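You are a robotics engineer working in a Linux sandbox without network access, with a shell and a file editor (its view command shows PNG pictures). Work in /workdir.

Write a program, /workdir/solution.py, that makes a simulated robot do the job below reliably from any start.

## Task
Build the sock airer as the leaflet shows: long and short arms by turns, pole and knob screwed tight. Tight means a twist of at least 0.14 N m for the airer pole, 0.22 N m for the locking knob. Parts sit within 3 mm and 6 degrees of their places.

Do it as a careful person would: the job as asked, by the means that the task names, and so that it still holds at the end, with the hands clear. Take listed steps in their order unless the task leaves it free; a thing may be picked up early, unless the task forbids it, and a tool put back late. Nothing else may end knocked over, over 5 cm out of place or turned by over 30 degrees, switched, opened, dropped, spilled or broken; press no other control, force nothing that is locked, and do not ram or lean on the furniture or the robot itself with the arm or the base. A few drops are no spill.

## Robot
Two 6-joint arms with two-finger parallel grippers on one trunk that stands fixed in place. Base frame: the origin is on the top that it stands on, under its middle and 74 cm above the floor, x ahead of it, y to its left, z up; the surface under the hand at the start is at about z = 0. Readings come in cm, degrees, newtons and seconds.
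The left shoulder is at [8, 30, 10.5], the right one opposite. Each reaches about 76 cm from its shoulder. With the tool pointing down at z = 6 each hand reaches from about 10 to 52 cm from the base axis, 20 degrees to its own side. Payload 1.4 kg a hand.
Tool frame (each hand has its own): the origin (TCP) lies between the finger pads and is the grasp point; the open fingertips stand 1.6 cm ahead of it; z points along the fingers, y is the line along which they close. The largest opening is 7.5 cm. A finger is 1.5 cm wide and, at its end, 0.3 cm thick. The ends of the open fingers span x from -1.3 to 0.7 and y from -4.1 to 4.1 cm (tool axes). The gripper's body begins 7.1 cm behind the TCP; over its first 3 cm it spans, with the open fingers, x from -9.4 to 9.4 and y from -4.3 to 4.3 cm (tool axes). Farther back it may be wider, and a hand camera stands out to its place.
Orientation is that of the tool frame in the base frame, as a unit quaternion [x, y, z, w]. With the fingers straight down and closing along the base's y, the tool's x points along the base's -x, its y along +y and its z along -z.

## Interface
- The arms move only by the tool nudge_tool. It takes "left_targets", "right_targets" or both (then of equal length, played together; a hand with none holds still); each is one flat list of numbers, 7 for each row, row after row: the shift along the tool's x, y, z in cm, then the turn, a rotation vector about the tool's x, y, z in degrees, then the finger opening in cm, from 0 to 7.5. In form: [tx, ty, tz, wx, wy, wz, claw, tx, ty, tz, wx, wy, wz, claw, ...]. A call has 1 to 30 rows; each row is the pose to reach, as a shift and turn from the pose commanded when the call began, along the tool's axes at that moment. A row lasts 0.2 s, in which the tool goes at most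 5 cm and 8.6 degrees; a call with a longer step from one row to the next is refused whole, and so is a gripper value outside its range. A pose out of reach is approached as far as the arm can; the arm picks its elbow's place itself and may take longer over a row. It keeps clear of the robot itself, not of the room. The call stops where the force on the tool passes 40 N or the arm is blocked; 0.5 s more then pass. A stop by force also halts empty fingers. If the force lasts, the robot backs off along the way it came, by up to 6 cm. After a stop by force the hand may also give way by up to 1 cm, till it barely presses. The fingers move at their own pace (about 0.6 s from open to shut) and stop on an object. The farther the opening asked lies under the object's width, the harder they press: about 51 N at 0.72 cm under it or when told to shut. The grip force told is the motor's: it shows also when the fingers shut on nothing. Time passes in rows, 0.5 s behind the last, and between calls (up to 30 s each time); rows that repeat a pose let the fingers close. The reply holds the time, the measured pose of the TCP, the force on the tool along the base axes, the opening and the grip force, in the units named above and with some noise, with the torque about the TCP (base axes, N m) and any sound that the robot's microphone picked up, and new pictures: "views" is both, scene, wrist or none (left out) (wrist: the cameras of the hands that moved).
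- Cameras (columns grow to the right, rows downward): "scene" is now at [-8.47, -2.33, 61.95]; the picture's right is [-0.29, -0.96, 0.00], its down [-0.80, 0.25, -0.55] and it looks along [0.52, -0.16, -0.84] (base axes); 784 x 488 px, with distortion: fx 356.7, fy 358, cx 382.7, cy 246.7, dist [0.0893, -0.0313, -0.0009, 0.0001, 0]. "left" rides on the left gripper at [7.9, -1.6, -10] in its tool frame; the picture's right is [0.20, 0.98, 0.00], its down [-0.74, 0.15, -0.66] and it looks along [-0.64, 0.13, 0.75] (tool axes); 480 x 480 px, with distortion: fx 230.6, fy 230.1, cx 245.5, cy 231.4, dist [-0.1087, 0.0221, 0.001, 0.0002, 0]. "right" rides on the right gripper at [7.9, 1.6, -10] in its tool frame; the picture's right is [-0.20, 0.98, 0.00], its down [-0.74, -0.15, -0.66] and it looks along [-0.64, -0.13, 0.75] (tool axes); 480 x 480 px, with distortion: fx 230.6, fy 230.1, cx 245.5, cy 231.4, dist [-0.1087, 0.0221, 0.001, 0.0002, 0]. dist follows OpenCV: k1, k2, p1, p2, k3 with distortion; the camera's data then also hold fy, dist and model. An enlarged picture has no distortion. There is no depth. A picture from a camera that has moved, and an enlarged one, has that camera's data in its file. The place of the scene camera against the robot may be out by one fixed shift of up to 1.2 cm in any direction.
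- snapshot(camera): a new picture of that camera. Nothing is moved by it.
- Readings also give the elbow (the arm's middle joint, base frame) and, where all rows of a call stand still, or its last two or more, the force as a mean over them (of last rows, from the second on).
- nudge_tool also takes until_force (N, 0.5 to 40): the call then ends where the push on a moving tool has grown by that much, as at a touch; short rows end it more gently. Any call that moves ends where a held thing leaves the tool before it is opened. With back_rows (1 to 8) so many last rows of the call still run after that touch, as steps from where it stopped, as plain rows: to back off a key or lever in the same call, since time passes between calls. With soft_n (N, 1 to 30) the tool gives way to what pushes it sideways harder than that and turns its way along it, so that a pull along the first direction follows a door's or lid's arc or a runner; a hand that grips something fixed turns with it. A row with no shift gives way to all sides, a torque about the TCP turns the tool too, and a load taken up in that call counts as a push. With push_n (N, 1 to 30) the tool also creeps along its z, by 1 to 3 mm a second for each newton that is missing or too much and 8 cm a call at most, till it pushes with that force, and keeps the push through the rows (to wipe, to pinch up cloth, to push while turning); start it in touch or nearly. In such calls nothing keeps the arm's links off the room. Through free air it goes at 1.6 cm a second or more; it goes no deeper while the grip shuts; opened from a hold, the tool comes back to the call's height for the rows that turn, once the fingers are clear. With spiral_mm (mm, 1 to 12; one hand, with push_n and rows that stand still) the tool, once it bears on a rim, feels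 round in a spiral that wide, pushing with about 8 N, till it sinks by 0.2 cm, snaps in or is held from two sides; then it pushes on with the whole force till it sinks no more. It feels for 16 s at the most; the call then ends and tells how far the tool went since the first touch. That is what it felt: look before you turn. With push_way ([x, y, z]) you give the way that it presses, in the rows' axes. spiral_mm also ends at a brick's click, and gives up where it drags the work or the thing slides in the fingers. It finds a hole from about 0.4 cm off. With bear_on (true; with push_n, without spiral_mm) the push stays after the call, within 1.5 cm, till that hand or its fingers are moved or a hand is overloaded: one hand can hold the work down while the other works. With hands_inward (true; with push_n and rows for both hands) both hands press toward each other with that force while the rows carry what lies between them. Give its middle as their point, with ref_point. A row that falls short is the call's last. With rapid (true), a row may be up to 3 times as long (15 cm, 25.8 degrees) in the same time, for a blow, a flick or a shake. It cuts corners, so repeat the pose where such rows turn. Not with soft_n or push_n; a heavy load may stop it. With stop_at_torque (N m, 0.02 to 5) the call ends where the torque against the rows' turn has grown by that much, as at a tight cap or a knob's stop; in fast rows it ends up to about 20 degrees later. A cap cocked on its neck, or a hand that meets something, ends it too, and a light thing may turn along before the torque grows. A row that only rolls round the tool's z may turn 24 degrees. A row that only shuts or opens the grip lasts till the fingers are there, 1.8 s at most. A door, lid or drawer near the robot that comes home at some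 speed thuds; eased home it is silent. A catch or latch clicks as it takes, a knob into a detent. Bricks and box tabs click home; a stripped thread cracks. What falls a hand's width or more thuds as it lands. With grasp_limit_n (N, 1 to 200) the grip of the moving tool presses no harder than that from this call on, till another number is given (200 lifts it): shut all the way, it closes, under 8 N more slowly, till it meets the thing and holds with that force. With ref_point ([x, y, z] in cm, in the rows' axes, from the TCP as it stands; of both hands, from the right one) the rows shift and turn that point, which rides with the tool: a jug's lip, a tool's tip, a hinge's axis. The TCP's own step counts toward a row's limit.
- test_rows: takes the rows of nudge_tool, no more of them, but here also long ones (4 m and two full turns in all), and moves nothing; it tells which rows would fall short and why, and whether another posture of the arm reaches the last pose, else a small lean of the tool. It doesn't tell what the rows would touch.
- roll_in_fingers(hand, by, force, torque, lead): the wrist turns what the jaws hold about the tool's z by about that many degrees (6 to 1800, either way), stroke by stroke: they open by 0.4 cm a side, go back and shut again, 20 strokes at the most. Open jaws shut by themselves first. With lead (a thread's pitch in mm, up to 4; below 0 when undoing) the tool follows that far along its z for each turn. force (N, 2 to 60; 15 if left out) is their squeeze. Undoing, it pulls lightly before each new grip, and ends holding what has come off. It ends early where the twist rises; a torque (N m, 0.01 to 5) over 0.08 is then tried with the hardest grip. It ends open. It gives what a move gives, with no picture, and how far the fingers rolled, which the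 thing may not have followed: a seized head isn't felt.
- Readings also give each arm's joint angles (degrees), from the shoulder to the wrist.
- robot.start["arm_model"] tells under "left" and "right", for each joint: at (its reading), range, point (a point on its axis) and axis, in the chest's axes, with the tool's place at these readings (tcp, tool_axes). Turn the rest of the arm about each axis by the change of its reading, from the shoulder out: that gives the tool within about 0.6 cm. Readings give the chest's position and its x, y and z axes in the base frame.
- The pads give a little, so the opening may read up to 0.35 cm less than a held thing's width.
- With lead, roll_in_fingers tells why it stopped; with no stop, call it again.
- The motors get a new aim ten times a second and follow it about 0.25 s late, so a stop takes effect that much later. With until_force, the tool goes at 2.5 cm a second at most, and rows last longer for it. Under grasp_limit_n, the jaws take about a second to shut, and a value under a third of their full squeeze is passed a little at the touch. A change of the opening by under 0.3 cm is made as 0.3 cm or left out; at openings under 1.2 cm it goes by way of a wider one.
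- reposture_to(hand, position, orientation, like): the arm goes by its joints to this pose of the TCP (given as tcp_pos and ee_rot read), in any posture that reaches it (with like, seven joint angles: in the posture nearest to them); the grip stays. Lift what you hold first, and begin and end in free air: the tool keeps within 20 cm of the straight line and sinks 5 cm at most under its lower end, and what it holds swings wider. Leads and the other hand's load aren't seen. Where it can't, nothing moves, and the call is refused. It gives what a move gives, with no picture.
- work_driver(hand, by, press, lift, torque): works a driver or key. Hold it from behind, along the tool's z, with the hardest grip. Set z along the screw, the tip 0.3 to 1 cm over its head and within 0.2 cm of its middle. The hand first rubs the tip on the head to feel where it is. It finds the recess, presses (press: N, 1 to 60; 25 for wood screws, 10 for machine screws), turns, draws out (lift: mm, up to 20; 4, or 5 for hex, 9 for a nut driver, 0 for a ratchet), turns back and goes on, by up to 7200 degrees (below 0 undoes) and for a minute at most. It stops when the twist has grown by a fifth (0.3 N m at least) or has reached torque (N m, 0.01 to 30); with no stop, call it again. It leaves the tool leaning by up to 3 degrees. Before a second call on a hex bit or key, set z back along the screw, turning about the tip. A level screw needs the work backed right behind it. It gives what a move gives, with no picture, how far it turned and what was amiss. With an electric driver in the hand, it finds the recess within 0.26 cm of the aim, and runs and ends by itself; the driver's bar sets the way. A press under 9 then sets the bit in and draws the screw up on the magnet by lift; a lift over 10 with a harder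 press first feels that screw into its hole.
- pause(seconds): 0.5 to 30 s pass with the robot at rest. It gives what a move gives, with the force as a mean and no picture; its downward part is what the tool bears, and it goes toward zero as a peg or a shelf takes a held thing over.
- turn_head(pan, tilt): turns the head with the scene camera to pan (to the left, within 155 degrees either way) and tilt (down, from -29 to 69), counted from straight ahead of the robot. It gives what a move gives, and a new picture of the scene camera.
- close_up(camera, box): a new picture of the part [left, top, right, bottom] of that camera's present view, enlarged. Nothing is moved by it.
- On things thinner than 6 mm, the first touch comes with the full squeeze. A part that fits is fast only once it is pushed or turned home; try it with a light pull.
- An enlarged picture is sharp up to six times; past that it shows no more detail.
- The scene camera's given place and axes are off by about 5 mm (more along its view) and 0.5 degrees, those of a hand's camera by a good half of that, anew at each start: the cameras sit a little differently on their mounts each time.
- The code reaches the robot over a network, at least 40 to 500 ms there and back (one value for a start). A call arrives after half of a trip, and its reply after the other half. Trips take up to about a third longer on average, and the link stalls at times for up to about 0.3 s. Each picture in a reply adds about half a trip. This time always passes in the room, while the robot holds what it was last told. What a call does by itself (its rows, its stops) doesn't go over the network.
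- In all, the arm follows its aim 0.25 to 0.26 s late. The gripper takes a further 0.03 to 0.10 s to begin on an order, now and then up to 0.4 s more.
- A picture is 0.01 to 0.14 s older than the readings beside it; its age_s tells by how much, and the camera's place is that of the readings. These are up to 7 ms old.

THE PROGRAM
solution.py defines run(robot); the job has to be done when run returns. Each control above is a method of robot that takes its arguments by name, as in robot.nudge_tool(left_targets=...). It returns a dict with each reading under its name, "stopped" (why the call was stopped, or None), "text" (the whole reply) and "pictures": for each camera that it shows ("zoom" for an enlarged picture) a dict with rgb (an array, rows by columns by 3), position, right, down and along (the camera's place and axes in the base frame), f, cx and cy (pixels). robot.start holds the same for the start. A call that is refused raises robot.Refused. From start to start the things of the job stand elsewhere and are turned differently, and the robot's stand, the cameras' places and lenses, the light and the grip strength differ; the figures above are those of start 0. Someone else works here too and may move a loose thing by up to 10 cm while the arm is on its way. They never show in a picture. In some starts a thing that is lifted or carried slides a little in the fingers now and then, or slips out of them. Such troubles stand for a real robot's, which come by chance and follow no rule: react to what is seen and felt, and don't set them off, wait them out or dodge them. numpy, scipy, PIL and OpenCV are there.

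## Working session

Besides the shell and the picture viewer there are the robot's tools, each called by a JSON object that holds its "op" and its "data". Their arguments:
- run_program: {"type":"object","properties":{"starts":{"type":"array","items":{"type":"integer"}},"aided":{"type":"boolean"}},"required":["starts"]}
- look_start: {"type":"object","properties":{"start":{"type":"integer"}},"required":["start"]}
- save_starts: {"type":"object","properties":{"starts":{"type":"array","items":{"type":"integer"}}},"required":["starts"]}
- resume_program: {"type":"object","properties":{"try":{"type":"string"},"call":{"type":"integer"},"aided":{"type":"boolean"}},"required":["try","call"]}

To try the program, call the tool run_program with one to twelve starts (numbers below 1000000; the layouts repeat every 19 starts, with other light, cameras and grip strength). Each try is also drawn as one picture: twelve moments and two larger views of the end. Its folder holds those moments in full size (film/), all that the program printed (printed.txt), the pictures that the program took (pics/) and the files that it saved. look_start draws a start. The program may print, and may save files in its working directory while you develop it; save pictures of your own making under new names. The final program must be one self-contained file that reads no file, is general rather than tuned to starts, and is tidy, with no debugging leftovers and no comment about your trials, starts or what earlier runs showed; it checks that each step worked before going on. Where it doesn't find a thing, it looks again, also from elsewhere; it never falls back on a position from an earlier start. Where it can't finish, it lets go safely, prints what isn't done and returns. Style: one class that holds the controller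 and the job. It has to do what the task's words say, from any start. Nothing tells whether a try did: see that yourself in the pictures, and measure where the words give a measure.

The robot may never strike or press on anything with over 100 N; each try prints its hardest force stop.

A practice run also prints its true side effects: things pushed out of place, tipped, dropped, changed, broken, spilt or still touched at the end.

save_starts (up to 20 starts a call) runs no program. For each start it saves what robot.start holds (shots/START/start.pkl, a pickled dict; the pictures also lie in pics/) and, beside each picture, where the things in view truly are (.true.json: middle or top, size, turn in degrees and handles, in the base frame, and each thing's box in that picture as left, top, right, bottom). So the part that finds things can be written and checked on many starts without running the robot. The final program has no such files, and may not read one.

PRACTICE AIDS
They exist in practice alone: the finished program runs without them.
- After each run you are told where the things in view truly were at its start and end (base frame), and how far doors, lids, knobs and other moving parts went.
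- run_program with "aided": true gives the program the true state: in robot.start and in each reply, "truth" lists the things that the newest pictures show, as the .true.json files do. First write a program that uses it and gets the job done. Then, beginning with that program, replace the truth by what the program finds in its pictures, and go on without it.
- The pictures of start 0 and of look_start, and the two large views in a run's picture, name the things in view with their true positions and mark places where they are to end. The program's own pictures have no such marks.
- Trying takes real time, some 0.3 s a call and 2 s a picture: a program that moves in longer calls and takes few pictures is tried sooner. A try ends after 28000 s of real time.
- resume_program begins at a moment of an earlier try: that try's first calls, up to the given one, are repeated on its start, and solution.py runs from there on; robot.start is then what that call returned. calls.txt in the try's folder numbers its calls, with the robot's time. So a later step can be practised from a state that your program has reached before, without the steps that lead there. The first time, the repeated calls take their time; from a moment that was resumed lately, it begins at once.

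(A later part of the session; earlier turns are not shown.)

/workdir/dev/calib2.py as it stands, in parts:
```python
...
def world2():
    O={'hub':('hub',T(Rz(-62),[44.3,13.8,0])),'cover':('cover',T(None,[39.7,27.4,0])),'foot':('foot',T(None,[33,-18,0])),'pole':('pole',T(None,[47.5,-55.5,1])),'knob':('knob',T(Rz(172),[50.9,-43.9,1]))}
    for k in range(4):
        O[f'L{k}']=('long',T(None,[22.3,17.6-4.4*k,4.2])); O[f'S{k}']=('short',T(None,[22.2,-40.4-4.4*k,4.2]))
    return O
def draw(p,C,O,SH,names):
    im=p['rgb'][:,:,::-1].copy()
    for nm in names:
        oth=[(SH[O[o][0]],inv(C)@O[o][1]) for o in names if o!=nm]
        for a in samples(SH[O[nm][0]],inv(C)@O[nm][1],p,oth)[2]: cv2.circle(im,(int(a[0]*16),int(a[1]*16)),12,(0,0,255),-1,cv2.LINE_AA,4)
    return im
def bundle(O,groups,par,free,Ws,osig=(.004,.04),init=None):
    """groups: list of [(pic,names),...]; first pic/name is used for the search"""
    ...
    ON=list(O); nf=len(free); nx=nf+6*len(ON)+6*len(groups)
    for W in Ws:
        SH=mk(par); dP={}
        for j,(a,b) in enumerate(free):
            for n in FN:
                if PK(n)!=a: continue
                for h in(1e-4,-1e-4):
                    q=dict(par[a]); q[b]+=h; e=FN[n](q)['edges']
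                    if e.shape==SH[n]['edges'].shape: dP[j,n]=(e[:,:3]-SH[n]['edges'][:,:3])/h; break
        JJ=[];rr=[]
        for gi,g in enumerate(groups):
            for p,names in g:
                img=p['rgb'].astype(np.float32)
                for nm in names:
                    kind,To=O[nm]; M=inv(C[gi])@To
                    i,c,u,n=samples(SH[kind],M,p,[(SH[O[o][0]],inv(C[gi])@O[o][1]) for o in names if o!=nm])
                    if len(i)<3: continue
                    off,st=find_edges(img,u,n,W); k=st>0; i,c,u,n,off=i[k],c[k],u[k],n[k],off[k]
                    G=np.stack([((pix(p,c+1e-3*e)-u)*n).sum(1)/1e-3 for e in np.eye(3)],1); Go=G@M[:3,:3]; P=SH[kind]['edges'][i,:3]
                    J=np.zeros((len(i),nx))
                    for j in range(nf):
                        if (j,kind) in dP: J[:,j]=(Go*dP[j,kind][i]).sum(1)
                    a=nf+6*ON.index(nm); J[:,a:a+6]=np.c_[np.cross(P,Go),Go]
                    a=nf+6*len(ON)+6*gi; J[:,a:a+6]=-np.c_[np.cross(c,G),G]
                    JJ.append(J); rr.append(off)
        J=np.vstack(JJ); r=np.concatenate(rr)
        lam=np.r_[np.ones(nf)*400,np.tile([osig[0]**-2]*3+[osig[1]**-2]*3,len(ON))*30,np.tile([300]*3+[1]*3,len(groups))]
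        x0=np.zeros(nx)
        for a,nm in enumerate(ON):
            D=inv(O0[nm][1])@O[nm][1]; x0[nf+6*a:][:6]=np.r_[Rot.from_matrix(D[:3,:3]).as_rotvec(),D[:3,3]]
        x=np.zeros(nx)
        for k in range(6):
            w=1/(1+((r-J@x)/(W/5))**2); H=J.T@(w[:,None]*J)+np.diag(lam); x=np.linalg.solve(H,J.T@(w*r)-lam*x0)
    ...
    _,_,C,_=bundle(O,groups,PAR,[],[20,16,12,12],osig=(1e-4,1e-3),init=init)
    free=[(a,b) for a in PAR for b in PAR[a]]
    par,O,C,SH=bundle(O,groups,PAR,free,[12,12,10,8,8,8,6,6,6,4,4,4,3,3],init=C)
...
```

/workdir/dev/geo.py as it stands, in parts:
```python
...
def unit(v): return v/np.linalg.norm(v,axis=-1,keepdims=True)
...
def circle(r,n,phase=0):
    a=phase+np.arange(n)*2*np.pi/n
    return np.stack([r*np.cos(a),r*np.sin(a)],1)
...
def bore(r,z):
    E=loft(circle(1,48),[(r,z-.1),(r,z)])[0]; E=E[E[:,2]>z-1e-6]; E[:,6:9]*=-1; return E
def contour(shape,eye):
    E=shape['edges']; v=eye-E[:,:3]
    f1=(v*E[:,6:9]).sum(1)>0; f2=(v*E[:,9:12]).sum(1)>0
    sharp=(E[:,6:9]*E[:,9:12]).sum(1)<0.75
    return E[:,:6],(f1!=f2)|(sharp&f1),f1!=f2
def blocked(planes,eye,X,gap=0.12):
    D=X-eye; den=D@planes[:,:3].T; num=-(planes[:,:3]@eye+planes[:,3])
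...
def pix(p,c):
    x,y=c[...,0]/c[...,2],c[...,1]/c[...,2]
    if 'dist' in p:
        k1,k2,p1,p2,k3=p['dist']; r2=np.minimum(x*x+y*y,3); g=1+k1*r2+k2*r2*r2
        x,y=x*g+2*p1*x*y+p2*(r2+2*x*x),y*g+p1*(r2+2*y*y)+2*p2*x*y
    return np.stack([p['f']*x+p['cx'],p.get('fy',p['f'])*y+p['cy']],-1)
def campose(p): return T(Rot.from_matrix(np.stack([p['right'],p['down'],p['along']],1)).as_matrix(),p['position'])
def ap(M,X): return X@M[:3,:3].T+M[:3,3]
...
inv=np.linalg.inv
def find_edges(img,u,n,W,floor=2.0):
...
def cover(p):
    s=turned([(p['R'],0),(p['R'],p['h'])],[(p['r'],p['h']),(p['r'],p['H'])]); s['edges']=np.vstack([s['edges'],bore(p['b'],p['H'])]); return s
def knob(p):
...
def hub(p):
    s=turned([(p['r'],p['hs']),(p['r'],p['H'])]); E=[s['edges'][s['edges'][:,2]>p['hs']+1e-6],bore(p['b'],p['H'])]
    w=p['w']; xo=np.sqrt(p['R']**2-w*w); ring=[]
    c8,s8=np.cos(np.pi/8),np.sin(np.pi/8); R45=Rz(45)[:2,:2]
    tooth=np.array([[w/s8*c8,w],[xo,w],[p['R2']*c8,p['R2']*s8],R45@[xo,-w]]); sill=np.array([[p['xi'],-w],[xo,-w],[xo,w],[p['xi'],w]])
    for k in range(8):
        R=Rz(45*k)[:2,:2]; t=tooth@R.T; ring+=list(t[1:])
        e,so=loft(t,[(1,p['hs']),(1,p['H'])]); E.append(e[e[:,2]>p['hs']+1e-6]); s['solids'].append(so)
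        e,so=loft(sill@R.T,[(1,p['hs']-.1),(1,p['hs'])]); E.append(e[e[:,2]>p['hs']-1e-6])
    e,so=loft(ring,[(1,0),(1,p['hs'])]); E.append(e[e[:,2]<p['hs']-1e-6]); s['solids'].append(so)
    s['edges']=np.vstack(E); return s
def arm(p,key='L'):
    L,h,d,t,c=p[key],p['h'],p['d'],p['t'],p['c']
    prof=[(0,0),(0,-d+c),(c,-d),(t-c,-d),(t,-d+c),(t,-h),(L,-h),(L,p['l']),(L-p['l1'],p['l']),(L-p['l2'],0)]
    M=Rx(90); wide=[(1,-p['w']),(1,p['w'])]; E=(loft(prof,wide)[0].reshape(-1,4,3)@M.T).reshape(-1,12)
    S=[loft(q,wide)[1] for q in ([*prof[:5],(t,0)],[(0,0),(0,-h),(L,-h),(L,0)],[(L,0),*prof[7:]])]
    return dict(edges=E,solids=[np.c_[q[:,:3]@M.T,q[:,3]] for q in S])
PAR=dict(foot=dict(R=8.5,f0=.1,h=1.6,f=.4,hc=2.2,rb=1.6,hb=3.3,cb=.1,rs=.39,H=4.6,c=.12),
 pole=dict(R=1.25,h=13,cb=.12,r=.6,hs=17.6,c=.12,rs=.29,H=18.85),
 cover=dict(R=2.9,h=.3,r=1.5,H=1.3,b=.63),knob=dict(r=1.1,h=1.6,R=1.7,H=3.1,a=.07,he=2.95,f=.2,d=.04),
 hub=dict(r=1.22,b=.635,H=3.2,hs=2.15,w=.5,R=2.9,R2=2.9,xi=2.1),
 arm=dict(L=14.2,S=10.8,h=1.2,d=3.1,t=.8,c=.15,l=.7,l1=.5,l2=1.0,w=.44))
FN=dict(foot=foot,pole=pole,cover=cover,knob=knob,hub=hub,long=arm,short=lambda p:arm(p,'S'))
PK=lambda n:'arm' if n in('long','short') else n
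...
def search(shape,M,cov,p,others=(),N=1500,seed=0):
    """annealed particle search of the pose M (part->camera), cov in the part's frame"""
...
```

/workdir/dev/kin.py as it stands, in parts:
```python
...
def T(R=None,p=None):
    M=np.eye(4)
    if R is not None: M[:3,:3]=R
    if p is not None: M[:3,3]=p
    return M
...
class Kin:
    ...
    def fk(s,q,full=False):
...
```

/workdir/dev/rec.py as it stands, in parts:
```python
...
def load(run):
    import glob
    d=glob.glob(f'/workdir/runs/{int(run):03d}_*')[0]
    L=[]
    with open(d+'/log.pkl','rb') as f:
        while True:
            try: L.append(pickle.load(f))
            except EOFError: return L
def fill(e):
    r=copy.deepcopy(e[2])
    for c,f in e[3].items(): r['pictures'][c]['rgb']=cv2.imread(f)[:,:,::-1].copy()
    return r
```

View /workdir/pics/a.png

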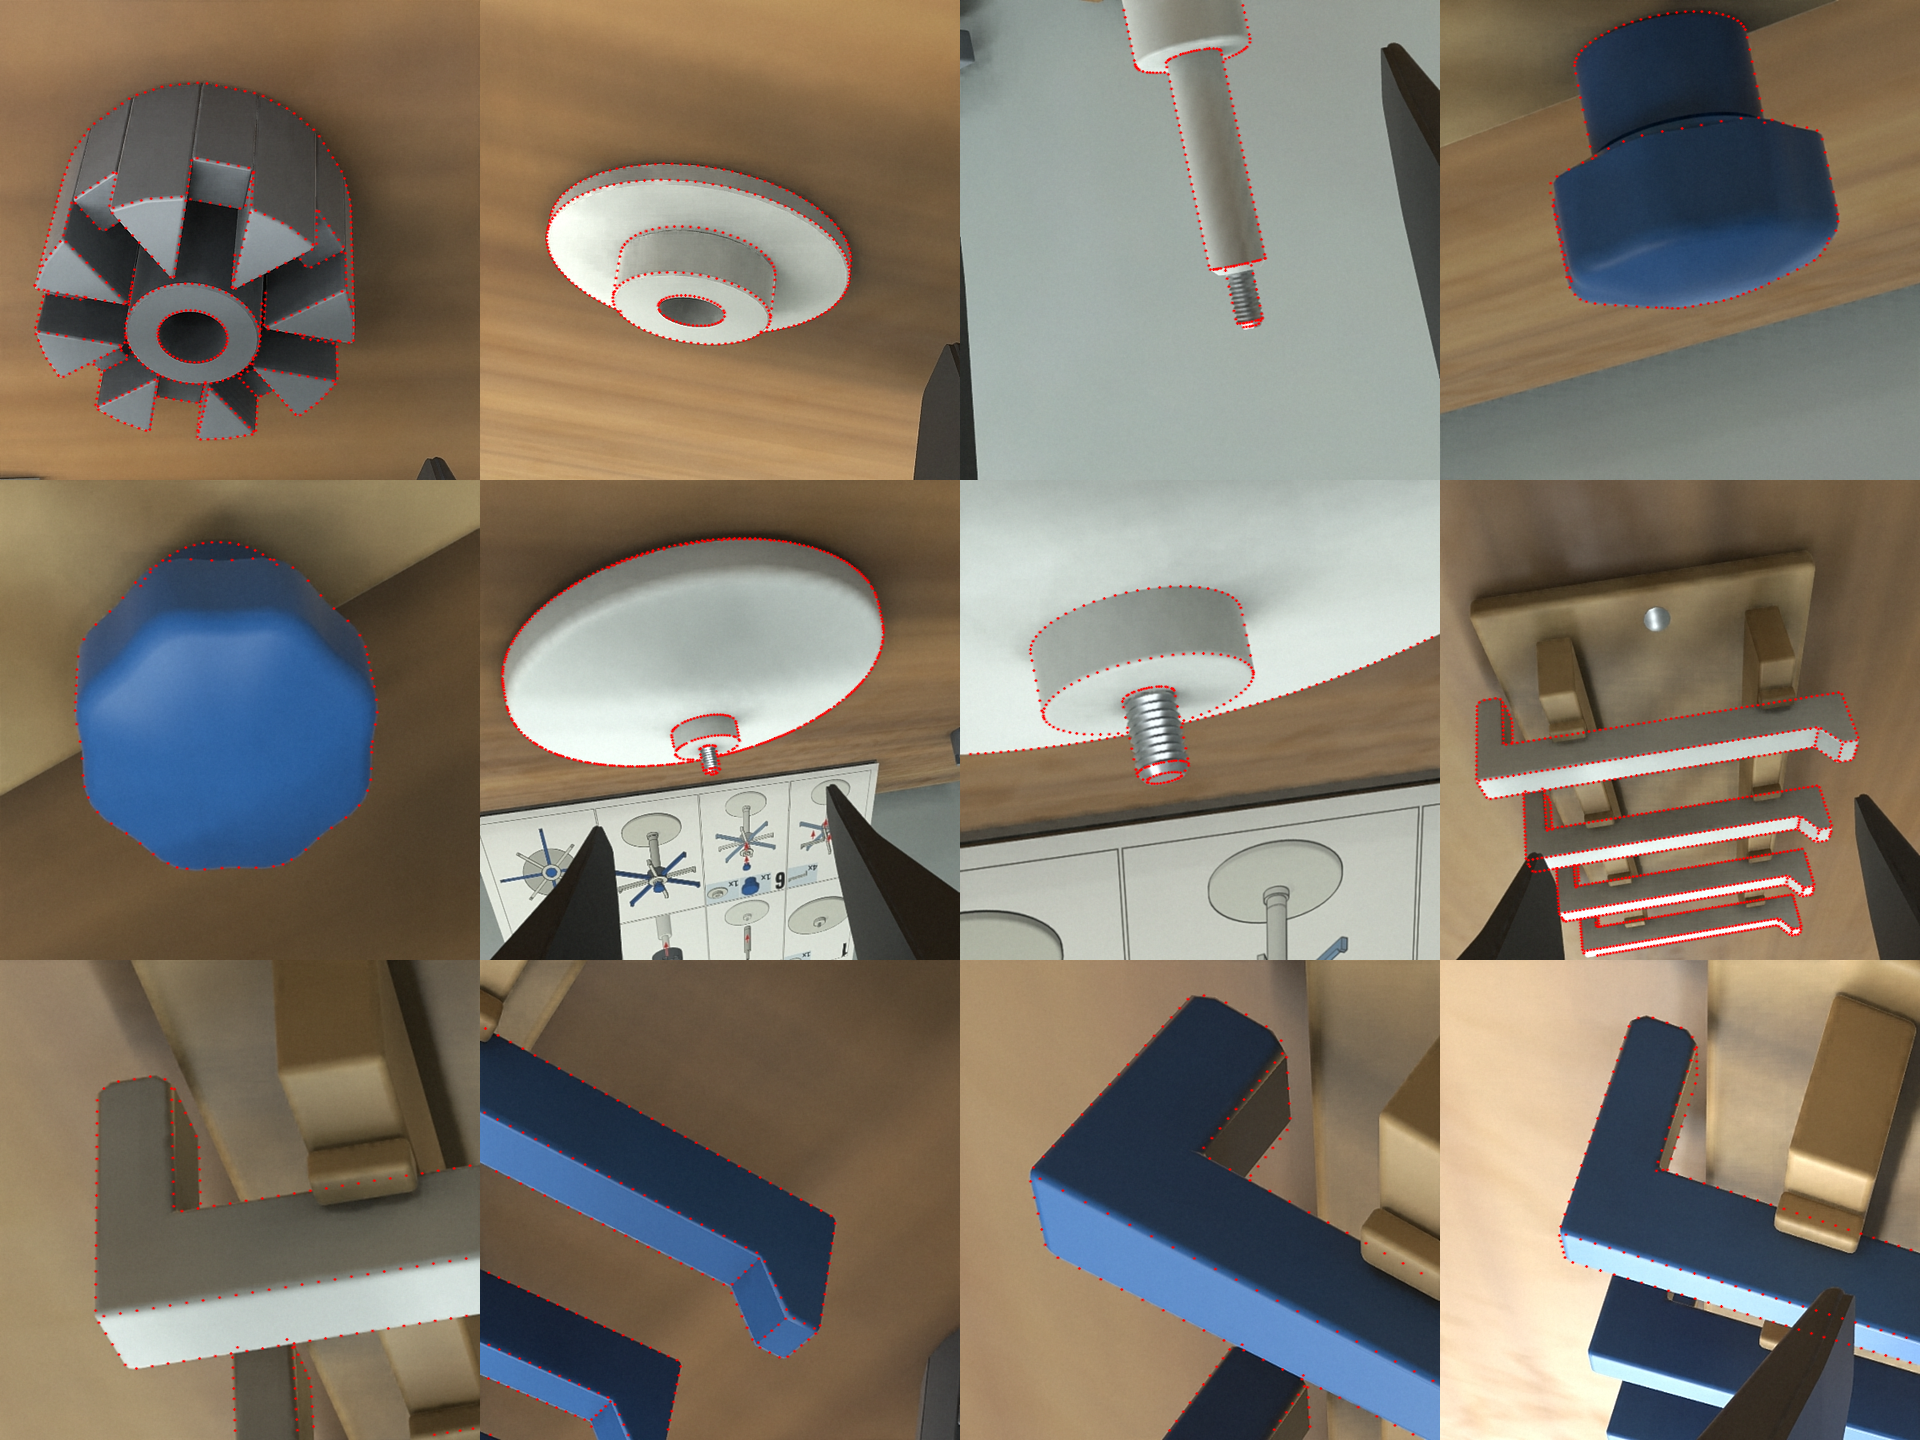

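```bash
cd /workdir/dev; python3 - <<'E'
s=open('geo.py').read()
s=s.replace('''    return E[:,:6],(f1!=f2)|(sharp&f1),f1!=f2
''','''    keep=(f1!=f2)|(sharp&f1); P=E[:,:6].copy(); k=keep&sharp
    mid=E[k,6:9]+E[k,9:12]; graze=unit(np.cross(E[k,3:6],v[k])); graze*=np.sign((graze*mid).sum(1,keepdims=True))
    P[k,:3]+=shape.get('round',0)*(np.where((f1!=f2)[k,None],graze,unit(mid))-2*mid/np.maximum((mid*mid).sum(1,keepdims=True),2))
    return P,keep,f1!=f2
''')
s=s.replace("s['edges']=np.vstack(E); return s","s['edges']=np.vstack(E); s['round']=p['rho']; return s")
s=s.replace("return dict(edges=E,solids=[np.c_","return dict(edges=E,round=p['rho'],solids=[np.c_")
s=s.replace("bore(p['b'],p['H'])]); return s","bore(p['b'],p['H'])]); s['round']=p['rho']; return s")
a=s.index('PAR=dict'); b=s.index('FN=dict')
s=s[:a]+'''PAR=dict(foot=dict(R=8.5,f0=.28,h=1.325,f=.3,hc=2.36,rb=1.595,hb=3.315,cb=.03,rs=.392,H=4.56,c=.125),
 pole=dict(R=1.252,h=13,cb=.11,r=.6,hs=17.64,c=.12,rs=.28,H=18.84),
 cover=dict(R=2.9,h=.33,r=1.5,H=1.25,b=.632,rho=.03),knob=dict(r=1.09,h=1.565,R=1.76,H=3.1,a=.065,he=2.82,f=.27,d=.043),
 hub=dict(r=1.22,b=.632,H=3.15,hs=2.15,w=.49,R=2.9,R2=2.9,xi=2.08,rho=.03),
 arm=dict(L=14.2,S=10.8,h=1.2,d=3.1,t=.8,c=.14,l=.7,l1=.5,l2=1.0,w=.44,rho=.05))
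'''+s[b:]
open('geo.py','w').write(s)
s=open('calib2.py').read()
s=s.replace("dP[j,n]=(e[:,:3]-SH[n]['edges'][:,:3])/h; break","dP[j,n]=(e[:,:3]-SH[n]['edges'][:,:3])/h if b!='rho' else FN[n](q); break")
s=s.replace("if (j,kind) in dP: J[:,j]=(Go*dP[j,kind][i]).sum(1)","""if (j,kind) in dP:
                            d=dP[j,kind]
                            if isinstance(d,dict): d=(contour(d,inv(M)[:3,3])[0]-contour(SH[kind],inv(M)[:3,3])[0])[:,:3]/1e-4
                            J[:,j]=(Go*d[i]).sum(1)""")
s=s.replace("free=[(a,b) for a in PAR for b in PAR[a]]","free=[(a,b) for a in PAR for b in PAR[a] if (a,b) not in [('pole','c')]]")
open('calib2.py','w').write(s)
E
python3 calib2.py | head -9
cat > kerr.py <<'E'
from calib2 import *
import rec
L=rec.load(6); O=world2(); par=pickle.load(open('par.pkl','rb'))
SH={n:f(par[PK(n)]) for n,f in FN.items()}
out=[];ims=[]
for n in range(53,159,3):
    r=rec.fill(L[n]); p=r['pictures']['right']; C=campose(p)
    # composite shape of the whole world
    E=[]
    for nm,(k,To) in O.items():
        e=SH[k]['edges'].reshape(-1,4,3)@To[:3,:3].T; e[:,0]+=To[:3,3]; E.append(e.reshape(-1,12))
    sh=dict(edges=(np.vstack(E).reshape(-1,4,3)@C[:3,:3]-np.array([C[:3,3]@C[:3,:3],[0]*3,[0]*3,[0]*3])).reshape(-1,12),solids=[])
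    p2=dict(p); p2['rgb']=p['rgb'][:250]
    M,sc=search(sh,np.eye(4),np.diag([.05**2]*3+[.5**2]*3),p2,N=3000)
    C1=C@inv(M)
    _,_,Cs,_=bundle(O,[[(p2,list(O))]],par,[],[6,5,4,3,3],osig=(1e-4,1e-3),init=[C1]); c=Cs[0]
    out.append((n,sc,r['right_joint angles'],r['right_contact_force'],r['right_wrist_torque'],C,c,r['right_tcp_pos']))
    ims.append(draw(p2,c,O,SH,list(O)))
pickle.dump(out,open('kerr.pkl','wb'))
cv2.imwrite('/workdir/pics/a.png',cv2.resize(np.vstack([np.hstack(ims[k:k+6]) for k in range(0,36,6)]),None,fx=.6,fy=.6,interpolation=cv2.INTER_AREA))
for n,sc,q,F,Tq,C,c,tcp in out:
    D=c@inv(C); print(n,round(sc,2),np.round(q).astype(int),np.degrees(Rot.from_matrix(D[:3,:3]).as_rotvec()).round(1),(c-C)[:3,3].round(2),(ap(D,np.array(tcp))-tcp).round(2))
E
python3 kerr.py | grep -v median
```

```text
median residual 0.337
median residual 0.343
median residual 0.205
foot {'R': 8.497, 'f0': 0.282, 'h': 1.325, 'f': 0.296, 'hc': 2.358, 'rb': 1.589, 'hb': 3.313, 'cb': 0.016, 'rs': 0.392, 'H': 4.554, 'c': 0.127}
pole {'R': 1.256, 'h': 13.008, 'cb': 0.113, 'r': 0.6, 'hs': 17.64, 'c': 0.12, 'rs': 0.276, 'H': 18.834}
cover {'R': 2.888, 'h': 0.312, 'r': 1.494, 'H': 1.219, 'b': 0.629, 'rho': 0.018}
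knob {'r': 1.088, 'h': 1.564, 'R': 1.762, 'H': 3.098, 'a': 0.065, 'he': 2.815, 'f': 0.273, 'd': 0.045}
hub {'r': 1.219, 'b': 0.629, 'H': 3.141, 'hs': 2.147, 'w': 0.497, 'R': 2.888, 'R2': 2.887, 'xi': 2.083, 'rho': 0.016}
arm {'L': 14.185, 'S': 10.75, 'h': 1.184, 'd': 3.08, 't': 0.787, 'c': 0.15, 'l': 0.681, 'l1': 0.474, 'l2': 0.989, 'w': 0.431, 'rho': 0.036}Traceback (most recent call last):
  File "/workdir/dev/kerr.py", line 17, in <module>
    out.append((n,sc,r['right_joint angles'],r['right_contact_force'],r['right_wrist_torque'],C,c,r['right_tcp_pos']))
                     ~^^^^^^^^^^^^^^^^^^^^^^
KeyError: 'right_joint angles'
```

```bash
cd /workdir/dev; python3 -c "
import rec
L=rec.load(6); print(L[53][2].keys(), L[53][2]['text'][:300]); print(L[52][2]['text'][-900:])"; sed -i "s/r=rec.fill(L\[n\]); p=r\['pictures'\]\['right'\]/p=rec.fill(L[n])['pictures']['right']; r=L[n-1][2]/" kerr.py; python3 kerr.py | grep -v median
```

```text
dict_keys(['stopped', 'text', 'taken', 'pictures']) taken
time_s: 48.4
left_tcp_pos: [24.99, 40.1, 17.97]
left_ee_rot: [-0.173, 0.969, 0.032, 0.172]
left_contact_force: [-2.5, -0.7, -2.2]
left_mean force: [-1.93, -1.1, -2.65]
left_wrist_torque: [0.01, -0.04, 0.09]
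left_opening: 7.45
left_grip_force: 0.1
left_joint angles: [-28.5, -19.8, 0.0, 108.1, 71.6, 87.3, -7.7]
left_elbow: [-0.1, 26.7, 35.29]
right_tcp_pos: [35.69, -29.54, 10.6]
right_ee_rot: [0.421, 0.872, -0.11, 0.223]
right_contact_force: [-0.8, 0.2, 2.6]
right_mean force: [0.04, -0.06, 1.97]
right_wrist_torque: [0.01, 0.05, 0.04]
right_opening: 7.51
right_grip_force: 0.0
right_joint angles: [7.9, -3.5, 0.0, 112.8, 55.4, 114.6, 56.1]
right_elbow: [6.39, -29.9, 36.92]
chest position: [0.0, 0.0, 10.5]
chest axes: [[1.0, 0.0, 0.0], [0.0, 1.0, 0.0], [0.0, 0.0, 1.0]]
head pan, tilt: [-7.8, 46.3]
53 0.69 [  8  -4   0 113  55 115  56] [ 2.5 -3.6 -1.8] [0.04 0.11 0.27] [0.04 0.15 0.19]
56 0.76 [29  8  0 83 56 88 -4] [ 2.8 -0.8 -1.1] [-0.55  0.6   0.12] [-0.39  0.59  0.54]
59 0.71 [-20  14   0  69  81 112  53] [ 1.5 -4.3 -1.9] [ 0.17 -0.69  0.44] [ 0.21 -0.59  0.25]
62 0.71 [58 25  0 62 75 97 22] [ 2.9  0.3 -1.8] [-0.95  0.95 -0.42] [-0.84  1.   -0.23]
65 0.71 [-24 -22   0 108  72  83 -17] [ 1.3 -3.5 -1.9] [-0.3  -0.14 -0.29] [-0.04 -0.37  0.32]
68 0.73 [ 12   0   0 106  55  81 -25] [ 2.6 -1.8 -1.8] [-0.54  0.29 -0.35] [-0.18  0.27  0.19]
71 0.73 [ 7 -1  0 94 71 95 17] [ 2.5 -2.7 -2.1] [-0.19  0.27 -0.12] [0.01 0.22 0.19]
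74 0.77 [  2   4   0  89  68 113  47] [ 2.6 -3.8 -1.2] [-0.13  0.14  0.35] [-0.02  0.22  0.34]
77 0.78 [ -8  -6   0 112  60  88  -9] [ 1.8 -2.9 -2. ] [-0.27  0.14 -0.34] [0.06 0.01 0.12]
80 0.74 [ 22  12   0  81  72  81 -30] [ 2.5 -1.4 -2.1] [-0.79  0.43 -0.38] [-0.35  0.46  0.14]
83 0.72 [ 43  24   0  53  83 109  42] [ 3.5 -1.  -1.6] [-0.56  0.93 -0.12] [-0.52  0.93 -0.04]
86 0.7 [ 45  45   0  49  60  68 -38] [ 1.9  0.5 -1.5] [-0.91  0.3  -0.42] [-0.62  0.37 -0.04]
89 0.54 [-16  11   0  71  77  68 -44] [ 1.9 -2.4 -1.7] [-0.46 -0.24 -0.26] [-0.13 -0.41  0.37]
92 0.7 [ -3   2   0  84  86  80 -45] [ 1.9 -2.6 -2.3] [-0.71  0.12 -0.5 ] [-0.14  0.05  0.09]
95 0.74 [ 26   1   0  82  82 112  53] [ 3.2 -2.3 -1.8] [-0.19  0.66  0.17] [-0.19  0.69  0.12]
98 0.71 [-18   4   0  85  76 114  57] [ 1.4 -4.5 -1.8] [ 0.09 -0.62  0.44] [ 0.13 -0.52  0.22]
101 0.76 [57 33  0 60 76 99 40] [ 2.9 -0.1 -2.2] [-0.66  0.89 -0.42] [-0.61  0.89 -0.35]
104 0.79 [30 14  0 70 82 89 -6] [ 2.7 -1.3 -2.3] [-0.66  0.65 -0.4 ] [-0.31  0.62  0.01]
107 0.68 [ 34  14   0  68  84 100  38] [ 3.1 -1.3 -2.2] [-0.36  0.82 -0.1 ] [-0.28  0.81  0.01]
110 0.7 [-19   5   0  83  63  96   9] [ 1.7 -3.7 -1.4] [-0.15 -0.25  0.01] [-0.03 -0.35  0.42]
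113 0.76 [ 17 -18   0 122  63  86 -16] [ 2.6 -1.9 -2.2] [-0.64  0.53 -0.41] [-0.23  0.51  0.08]
116 0.66 [ 13  -8   0 104  70  66 -56] [ 2.2 -1.2 -1.8] [-0.75  0.27 -0.22] [-0.31  0.3   0.29]
119 0.7 [ -2  -9   0  92  82  76 -43] [ 2.1 -2.4 -2. ] [-0.68  0.18 -0.38] [-0.2   0.08  0.23]
122 0.74 [ 63  34   0  58  63 109  34] [ 2.9  0.5 -1.3] [-0.87  1.   -0.35] [-0.83  0.97 -0.27]
125 0.75 [ 31  25   0  50  87  70 -47] [ 2.  -0.4 -1.8] [-0.86  0.57 -0.24] [-0.47  0.64  0.17]
128 0.69 [ -4   1   0 107  48  81 -19] [ 2.2 -2.5 -1.6] [-0.33  0.15 -0.2 ] [-0.05  0.02  0.35]
131 0.79 [ 18 -16   0  97  77  87  -7] [ 2.9 -1.8 -1.9] [-0.65  0.62 -0.21] [-0.34  0.56  0.31]
134 0.8 [ 44 -14   0 109  64 117  49] [ 3.8 -1.2 -1.5] [-0.48  0.84  0.13] [-0.51  0.79  0.11]
137 0.76 [-30   6   0  80  80  71 -54] [ 1. -3. -2.] [-0.58 -0.24 -0.38] [-0.16 -0.52  0.25]
140 0.77 [ -7 -12   0 101  74 103  35] [ 2.1 -3.8 -1.6] [-0.06 -0.01  0.17] [0.11 0.03 0.3 ]
143 0.77 [54 35  0 63 54 90  0] [ 2.6  0.4 -1.4] [-0.94  0.72 -0.47] [-0.78  0.76 -0.14]
146 0.74 [ 20  -7   0 114  65  87 -23] [ 2.4 -1.7 -2.6] [-0.73  0.47 -0.49] [-0.24  0.46 -0.04]
149 0.73 [ 50  26   0  65  70  70 -46] [ 1.8  0.5 -1.6] [-1.09  0.52 -0.4 ] [-0.81  0.68 -0.03]
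152 0.78 [ -6   6   0 103  52 114  49] [ 2.2 -4.1 -1.4] [ 0.03 -0.21  0.35] [ 0.09 -0.15  0.26]
155 0.8 [ 24   8   0  97  61  85 -18] [ 2.7 -1.4 -2. ] [-0.68  0.49 -0.43] [-0.31  0.53  0.05]
158 0.76 [ 22  16   0  76  81  86 -30] [ 2.4 -1.6 -2.2] [-0.84  0.5  -0.56] [-0.35  0.58 -0.09]
```

```bash
cd /workdir/dev; cat > kreg.py <<'E'
from geo import *
import pickle,rec
L=rec.load(6); s=L[0][2]; K=Kin(s['arm_model']['right'],np.array(s['chest position']))
out=pickle.load(open('kerr.pkl','rb'))
def sk(v): return np.array([[0,-v[2],v[1]],[v[2],0,-v[0]],[-v[1],v[0],0]])
rows=[];ys=[];prevq=None
for n,sc,q,F,Tq,C,c,tcp in out:
    q=np.array(q)[Kin.J]; M,P,A=K.fk(q,True); tcp=np.array(tcp)
    D=c@inv(C); y=np.r_[Rot.from_matrix(D[:3,:3]).as_rotvec(),ap(D,tcp)-tcp]
    J=np.vstack([A.T,np.cross(A,tcp-P).T]); R=M[:3,:3]
    cm=[(P[1]+P[2])/2,(P[2]+P[3])/2,P[4],ap(M,np.array([-4,0,-10]))]; ms=[(1,1.5),(2,1.0),(3,.4),(5,.9)]
    g=np.array([sum(A[j]@np.cross(x-P[j],[0,0,-9.8*m])/100 for x,(k,m) in zip(cm,ms) if k>=j) for j in range(6)])
    dq=np.zeros(6) if prevq is None else np.sign(q-prevq); prevq=q
    f=dict(off=J,tool=np.block([[R,0*R],[0*R,R]]),base=np.block([[np.eye(3),0*R],[-sk(tcp-P[0]),np.eye(3)]]),grav=J*g,back=J*dq,scale=J*np.radians(q-K.at),
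      len=np.vstack([np.zeros((3,3)),np.stack([unit(P[2]-P[1]),unit(P[3]-P[2]),unit(P[4]-P[3])],1)]),sin=np.hstack([J*np.sin(np.radians(q)),J*np.cos(np.radians(q))]))
    rows.append(f); ys.append(y)
    if n in(53,62): print('fk-reading',(M[:3,3]-tcp).round(2),g.round(2))
y=np.concatenate(ys); w=np.tile([30]*3+[1]*3,len(ys))
np.set_printoptions(linewidth=200,suppress=True)
for keys in (['off'],['off','tool'],['off','base'],['off','tool','base'],['off','tool','base','grav'],['off','tool','base','back'],['off','tool','base','scale'],['off','tool','base','len'],['off','tool','base','grav','back'],['off','tool','base','grav','back','len','scale'],['off','tool','base','grav','back','len','sin']):
    A=np.vstack([np.hstack([r[k] for k in keys]) for r in rows]); Aw=A*w[:,None]
    lam=np.where(np.abs(A.reshape(-1,6,A.shape[1])[:,:3]).max((0,1))>1e-9,4,.03)
    x=np.linalg.solve(Aw.T@Aw+np.diag(lam),Aw.T@(y*w)); r=(y-A@x).reshape(-1,6)
    print(keys,np.degrees(r[:,:3].std(0)).round(2),r[:,3:].std(0).round(3))
    if len(keys) in(5,7):
        i=0
        for k in keys: m=rows[0][k].shape[1]; print('     ',k,np.where(lam[i:i+m]>1,np.degrees(x[i:i+m]),x[i:i+m]).round(2)); i+=m
E
python3 kreg.py
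```

```text
fk-reading [-0.    0.02 -0.02] [ 0.    4.47  4.95  0.52 -0.21  0.  ]
fk-reading [-0.04  0.07  0.01] [ 0.    8.21  4.84  0.57 -0.05 -0.  ]
['off'] [0.38 0.23 0.16] [0.144 0.41  0.399]
['off', 'tool'] [0.42 0.22 0.15] [0.155 0.445 0.315]
['off', 'base'] [0.18 0.14 0.14] [0.059 0.06  0.057]
['off', 'tool', 'base'] [0.13 0.12 0.14] [0.046 0.057 0.057]
['off', 'tool', 'base', 'grav'] [0.1  0.09 0.13] [0.042 0.057 0.049]
['off', 'tool', 'base', 'back'] [0.12 0.12 0.13] [0.042 0.059 0.059]
['off', 'tool', 'base', 'scale'] [0.1  0.09 0.13] [0.041 0.056 0.047]
['off', 'tool', 'base', 'len'] [0.13 0.12 0.14] [0.045 0.055 0.056]
['off', 'tool', 'base', 'grav', 'back'] [0.1  0.09 0.13] [0.04  0.058 0.047]
      off [-0.25  0.35  0.5  -2.98 -1.82  1.09]
      tool [-0.2   0.05  1.03 -0.08  0.1   0.01]
      base [-0.24 -0.95 -0.25 -1.05 -0.37  0.04]
      grav [ 0.    0.05 -0.04  0.29  0.83 -0.03]
      back [ 0.02 -0.02  0.   -0.01 -0.02 -0.01]
['off', 'tool', 'base', 'grav', 'back', 'len', 'scale'] [0.09 0.09 0.13] [0.041 0.055 0.044]
      off [-0.27  0.4   0.24 -2.67 -1.83  1.15]
      tool [-0.2   0.    0.98 -0.09  0.1  -0.02]
      base [-0.25 -0.94 -0.27 -1.06 -0.38 -0.02]
      grav [ 0.    0.01  0.01  0.22 -0.03 -0.03]
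      back [ 0.   -0.02  0.   -0.   -0.03 -0.  ]
      len [0.02 0.02 0.16]
      scale [ 0.05  0.41 -0.04 -0.2  -0.47 -0.01]
['off', 'tool', 'base', 'grav', 'back', 'len', 'sin'] [0.09 0.08 0.12] [0.041 0.055 0.045]
      off [-0.26  0.23  0.05 -2.82 -2.17  1.11]
      tool [-0.21  0.01  0.93 -0.09  0.1  -0.03]
      base [-0.23 -0.94 -0.26 -1.06 -0.37 -0.02]
      grav [ 0.    0.    0.13  0.17 -0.22 -0.03]
      back [ 0.01 -0.02 -0.   -0.   -0.02  0.  ]
      len [ 0.04 -0.    0.19]
      sin [ 0.05  0.43 -0.45  0.15  0.37 -0.01 -0.    0.17  0.05  0.2   0.55  0.09]
```

```bash
cd /workdir
cd dev; cat > fing.py <<'E'
from geo import *
import rec
from scipy.optimize import least_squares,minimize
L=rec.load(6); V=[]
for n in (37,40,43,46):
    r=rec.fill(L[n])
    for h in('left','right'):
        p=r['pictures'][h]; Tt=T(Rot.from_quat(r[h+'_ee_rot']).as_matrix(),r[h+'_tcp_pos']); M=inv(campose(p))@Tt
        V.append((h,p,M,r[h+'_opening'])); print(h,r[h+'_opening'],inv(M)[:3,3].round(2))
ims=[]
for k in (1,0,5,4):
    h,p,M,o=V[k]; im=cv2.resize(((p['rgb'][170:390,40:440,::-1]/255.)**.55*255).astype(np.uint8),None,fx=2,fy=2,interpolation=cv2.INTER_CUBIC)
    for x in range(50,440,50): cv2.putText(im,str(x),((x-40)*2,12),0,.4,(0,0,255)); im[:20,(x-40)*2]=(0,0,255)
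    for y in range(200,390,50): cv2.putText(im,str(y),(0,(y-170)*2),0,.4,(0,0,255)); im[(y-170)*2,:30]=(0,0,255)
    for sg in(1,-1):
        for X in ([0,0,0],[0,0,1.6],[0,0,-7.1]):
            u=pix(p,ap(M,np.array(X)+[0,sg*o/2,0])); cv2.circle(im,(int((u[0]-40)*2),int((u[1]-170)*2)),2,(0,255,0),-1)
    ims.append(im)
cv2.imwrite('/workdir/pics/a.png',np.vstack([np.hstack(ims[:2]),np.hstack(ims[2:])]))
E
python3 fing.py
```

```text
left 7.51 [ 8.04 -1.73 -9.99]
right 7.51 [ 7.83  1.66 -9.97]
left 3.71 [  7.98  -1.68 -10.02]
right 3.71 [ 7.77  1.64 -9.95]
left 0.99 [  7.97  -1.72 -10.01]
right 0.99 [ 7.78  1.63 -9.94]
left 0.0 [  7.99  -1.72 -10.  ]
right 0.0 [ 7.78  1.63 -9.96]
```

View /workdir/pics/a.png

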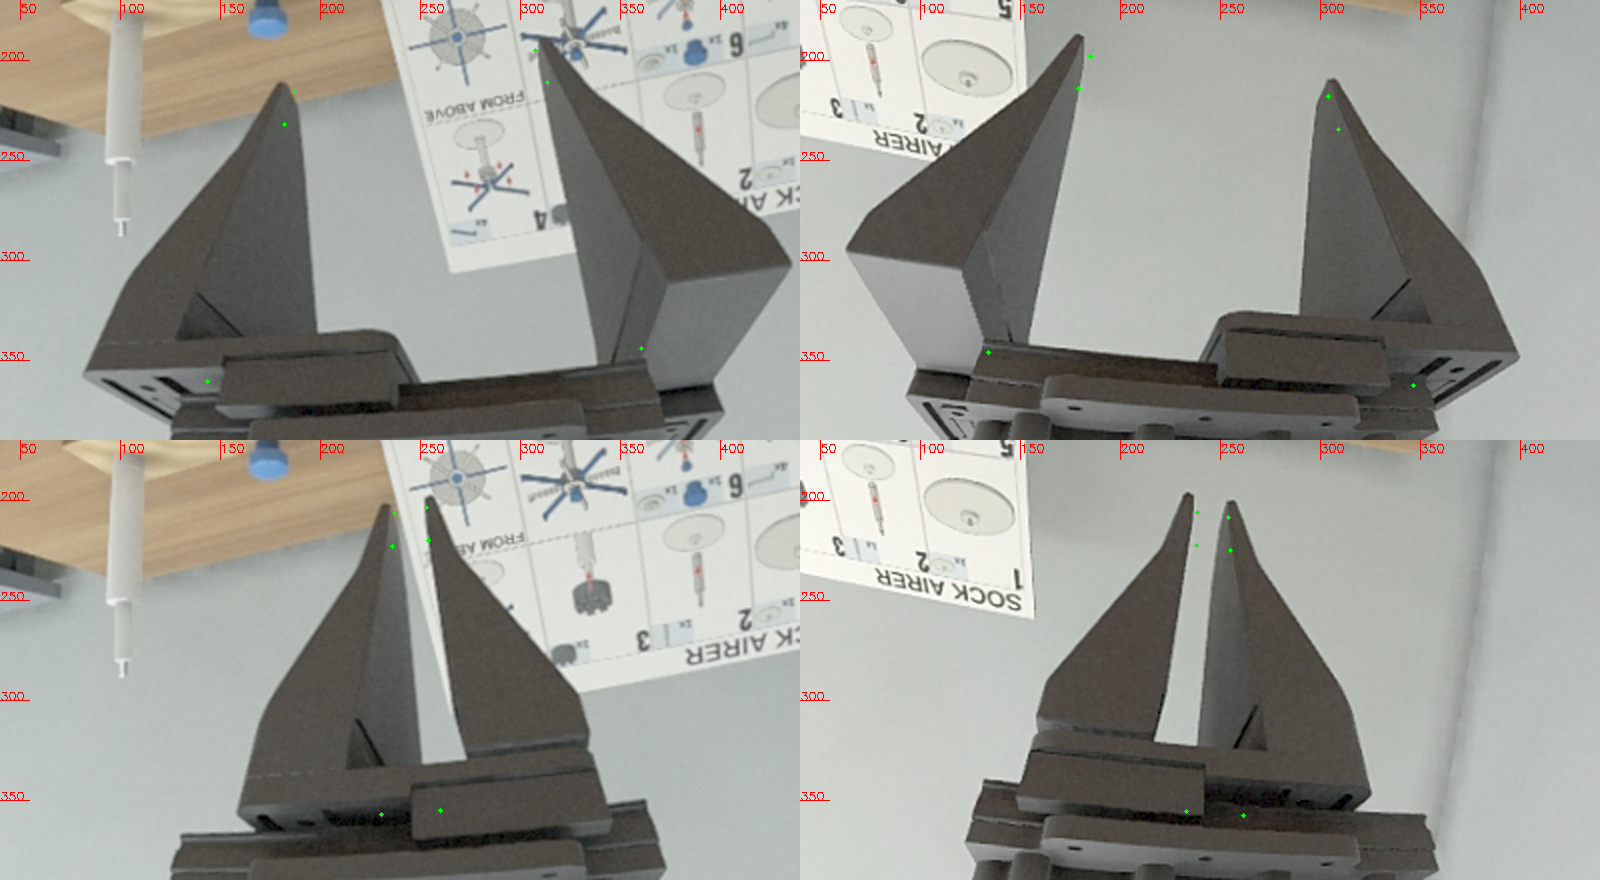

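```bash
cd /workdir/dev; cat > fing2.py <<'E'
exec(open('fing.py').read().split('ims=[]')[0].replace("; print(h,r[h+'_opening'],inv(M)[:3,3].round(2))",""))
import pickle
def mask(p): 
    g=cv2.GaussianBlur(p['rgb'],(0,0),.7).astype(int); return (g.max(2)<75)
Ms=[mask(v[1])[170:335] for v in V]
def verts(x):
    return np.array([[x[0],0,x[1]],[x[2],0,x[1]],[x[0],x[3],x[1]],[x[2],x[3],x[1]],[x[4],0,x[5]],[x[4],x[6],x[5]],[x[7],0,-6.5],[x[7],x[8],-6.5],[x[9],0,-6.5],[x[9],x[8],-6.5],[x[10],0,x[11]]])
def render(x,v):
    h,p,M,o=v; im=np.zeros((480,480),np.uint8)
    for sg in(1,-1):
        X=(verts(x)+[0,o/2,0])*[1,sg,1]; u=pix(p,ap(M,X))
        cv2.fillConvexPoly(im,cv2.convexHull((u*16).astype(np.int32)),255,cv2.LINE_AA,4)
    return im[170:335]/255.
def cost(x): return sum((np.maximum(m-render(x,v),0)*4+np.maximum(render(x,v)-m,0))[:150].sum() for m,v in zip(Ms,V))
x=np.array([.7,1.6,-.7,.3,.7,-4.5,2.2,.5,2.2,-5,-2,-1])
r=minimize(cost,x,method='Powell',options=dict(maxfev=1500)); print(r.fun,verts(r.x).round(2).tolist())
cv2.imwrite('/workdir/pics/a.png',np.vstack([np.hstack([np.dstack([Ms[k]*255,render(r.x,V[k])*255,Ms[k]*255]) for k in ks]) for ks in((0,1),(4,5))]).astype(np.uint8))
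for i in range(19):
    s=pickle.load(open(f'../shots/{i}/start.pkl','rb')); o=[]
    for h in('left','right'):
        p=s['pictures'][h]; M=inv(campose(p))@T(Rot.from_quat(s[h+'_ee_rot']).as_matrix(),s[h+'_tcp_pos'])
        g=cv2.GaussianBlur(p['rgb'],(0,0),.7).astype(int); 
        o.append((inv(M)[:3,3].round(2).tolist(),p['f']))
        for sg in(1,-1):
            u=pix(p,ap(M,np.array([.5,sg*3.9,1.6]))); a,b=int(u[0]),int(u[1]); w=g[b-14:b+14,a-14:a+14]; m=(w[...,0]<.55*np.percentile(w[...,0],75))
            ys,xs=np.nonzero(m); 
            if len(ys): o.append((np.array([xs[ys<=ys.min()+2].mean()+a-14,ys.min()+b-14])-u).round(0).tolist())
    print(i,*o)
E
python3 fing2.py
```

```text
48165.098039215685 [[0.21, 0.0, 2.21], [-0.95, 0.0, 2.21], [0.21, 0.16, 2.21], [-0.95, 0.16, 2.21], [0.36, 0.0, -4.67], [0.36, 2.53, -4.67], [0.93, 0.0, -6.5], [0.93, 2.53, -6.5], [-1.79, 0.0, -6.5], [-1.79, 2.53, -6.5], [-4.5, 0.0, -2.86]]
0 ([7.96, -1.72, -10.0], 230.6) [-2.0, -2.0] [-7.0, -4.0] ([7.76, 1.61, -9.96], 230.6) [1.0, 1.0] [-1.0, 3.0]
1 ([8.03, -1.68, -10.0], 230.6) [3.0, -2.0] [-3.0, -6.0] ([7.79, 1.58, -10.0], 230.6) [10.0, -15.0] [-2.0, 4.0]
2 ([8.0, -1.73, -10.03], 230.6) [-2.0, -2.0] [-4.0, -3.0] ([7.81, 1.6, -9.97], 230.6) [5.0, -14.0] [-2.0, 2.0]
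3 ([7.96, -1.68, -10.03], 230.6) [1.0, 2.0] [1.0, 1.0] ([7.79, 1.64, -9.98], 230.6) [-3.0, 7.0] [-1.0, 5.0]
4 ([8.0, -1.71, -10.0], 230.6) [2.0, -1.0] [2.0, -1.0] ([7.78, 1.64, -9.97], 230.6) [2.0, -3.0] [-2.0, -2.0]
5 ([8.01, -1.7, -10.02], 230.6) [0.0, 8.0] [-8.0, 5.0] ([7.79, 1.65, -9.97], 230.6) [0.0, -9.0] [-6.0, 2.0]
6 ([7.99, -1.7, -9.98], 230.6) [-4.0, 1.0] [10.0, -14.0] ([7.81, 1.63, -9.97], 230.6) [-15.0, -11.0] [-1.0, -3.0]
7 ([7.98, -1.7, -10.03], 230.6) [-5.0, 2.0] [-6.0, 2.0] ([7.78, 1.6, -10.0], 230.6) [3.0, -3.0] [-3.0, -1.0]
8 ([8.01, -1.69, -10.02], 230.6) [-2.0, -3.0] ([7.79, 1.65, -9.97], 230.6) [3.0, 6.0] [-0.0, 5.0]
9 ([7.99, -1.72, -10.02], 230.6) [-1.0, -0.0] ([7.78, 1.62, -9.97], 230.6) [-2.0, 5.0] [1.0, 4.0]
10 ([8.01, -1.71, -10.0], 230.6) [3.0, 0.0] [-0.0, -2.0] ([7.8, 1.61, -9.98], 230.6) [3.0, -15.0] [2.0, -1.0]
11 ([8.0, -1.71, -10.02], 230.6) [-1.0, -1.0] [-5.0, -3.0] ([7.8, 1.61, -9.98], 230.6) [0.0, -3.0] [-1.0, -4.0]
12 ([7.99, -1.7, -10.01], 230.6) [-0.0, -1.0] [-4.0, -3.0] ([7.83, 1.63, -9.98], 230.6) [-1.0, -2.0] [-3.0, -2.0]
13 ([8.03, -1.7, -10.02], 230.6) [6.0, -1.0] [3.0, -2.0] ([7.78, 1.61, -9.97], 230.6) [-1.0, -5.0] [-9.0, -4.0]
14 ([8.0, -1.74, -10.0], 230.6) [4.0, -2.0] [-6.0, -4.0] ([7.78, 1.61, -9.97], 230.6) [1.0, -1.0] [-5.0, 1.0]
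15 ([7.95, -1.74, -10.03], 230.6) [-2.0, -1.0] [-4.0, -2.0] ([7.8, 1.63, -10.0], 230.6) [-0.0, 0.0] [-3.0, -0.0]
16 ([7.97, -1.66, -10.02], 230.6) [-10.0, -0.0] ([7.8, 1.66, -9.97], 230.6) [4.0, -1.0] [-1.0, -3.0]
17 ([8.0, -1.71, -10.02], 230.6) [-11.0, -2.0] ([7.81, 1.62, -9.97], 230.6) [-0.0, 0.0] [-1.0, 0.0]
18 ([8.0, -1.72, -10.02], 230.6) [1.0, 3.0] [-2.0, 2.0] ([7.81, 1.6, -9.96], 230.6) [4.0, -14.0] [4.0, 3.0]
```

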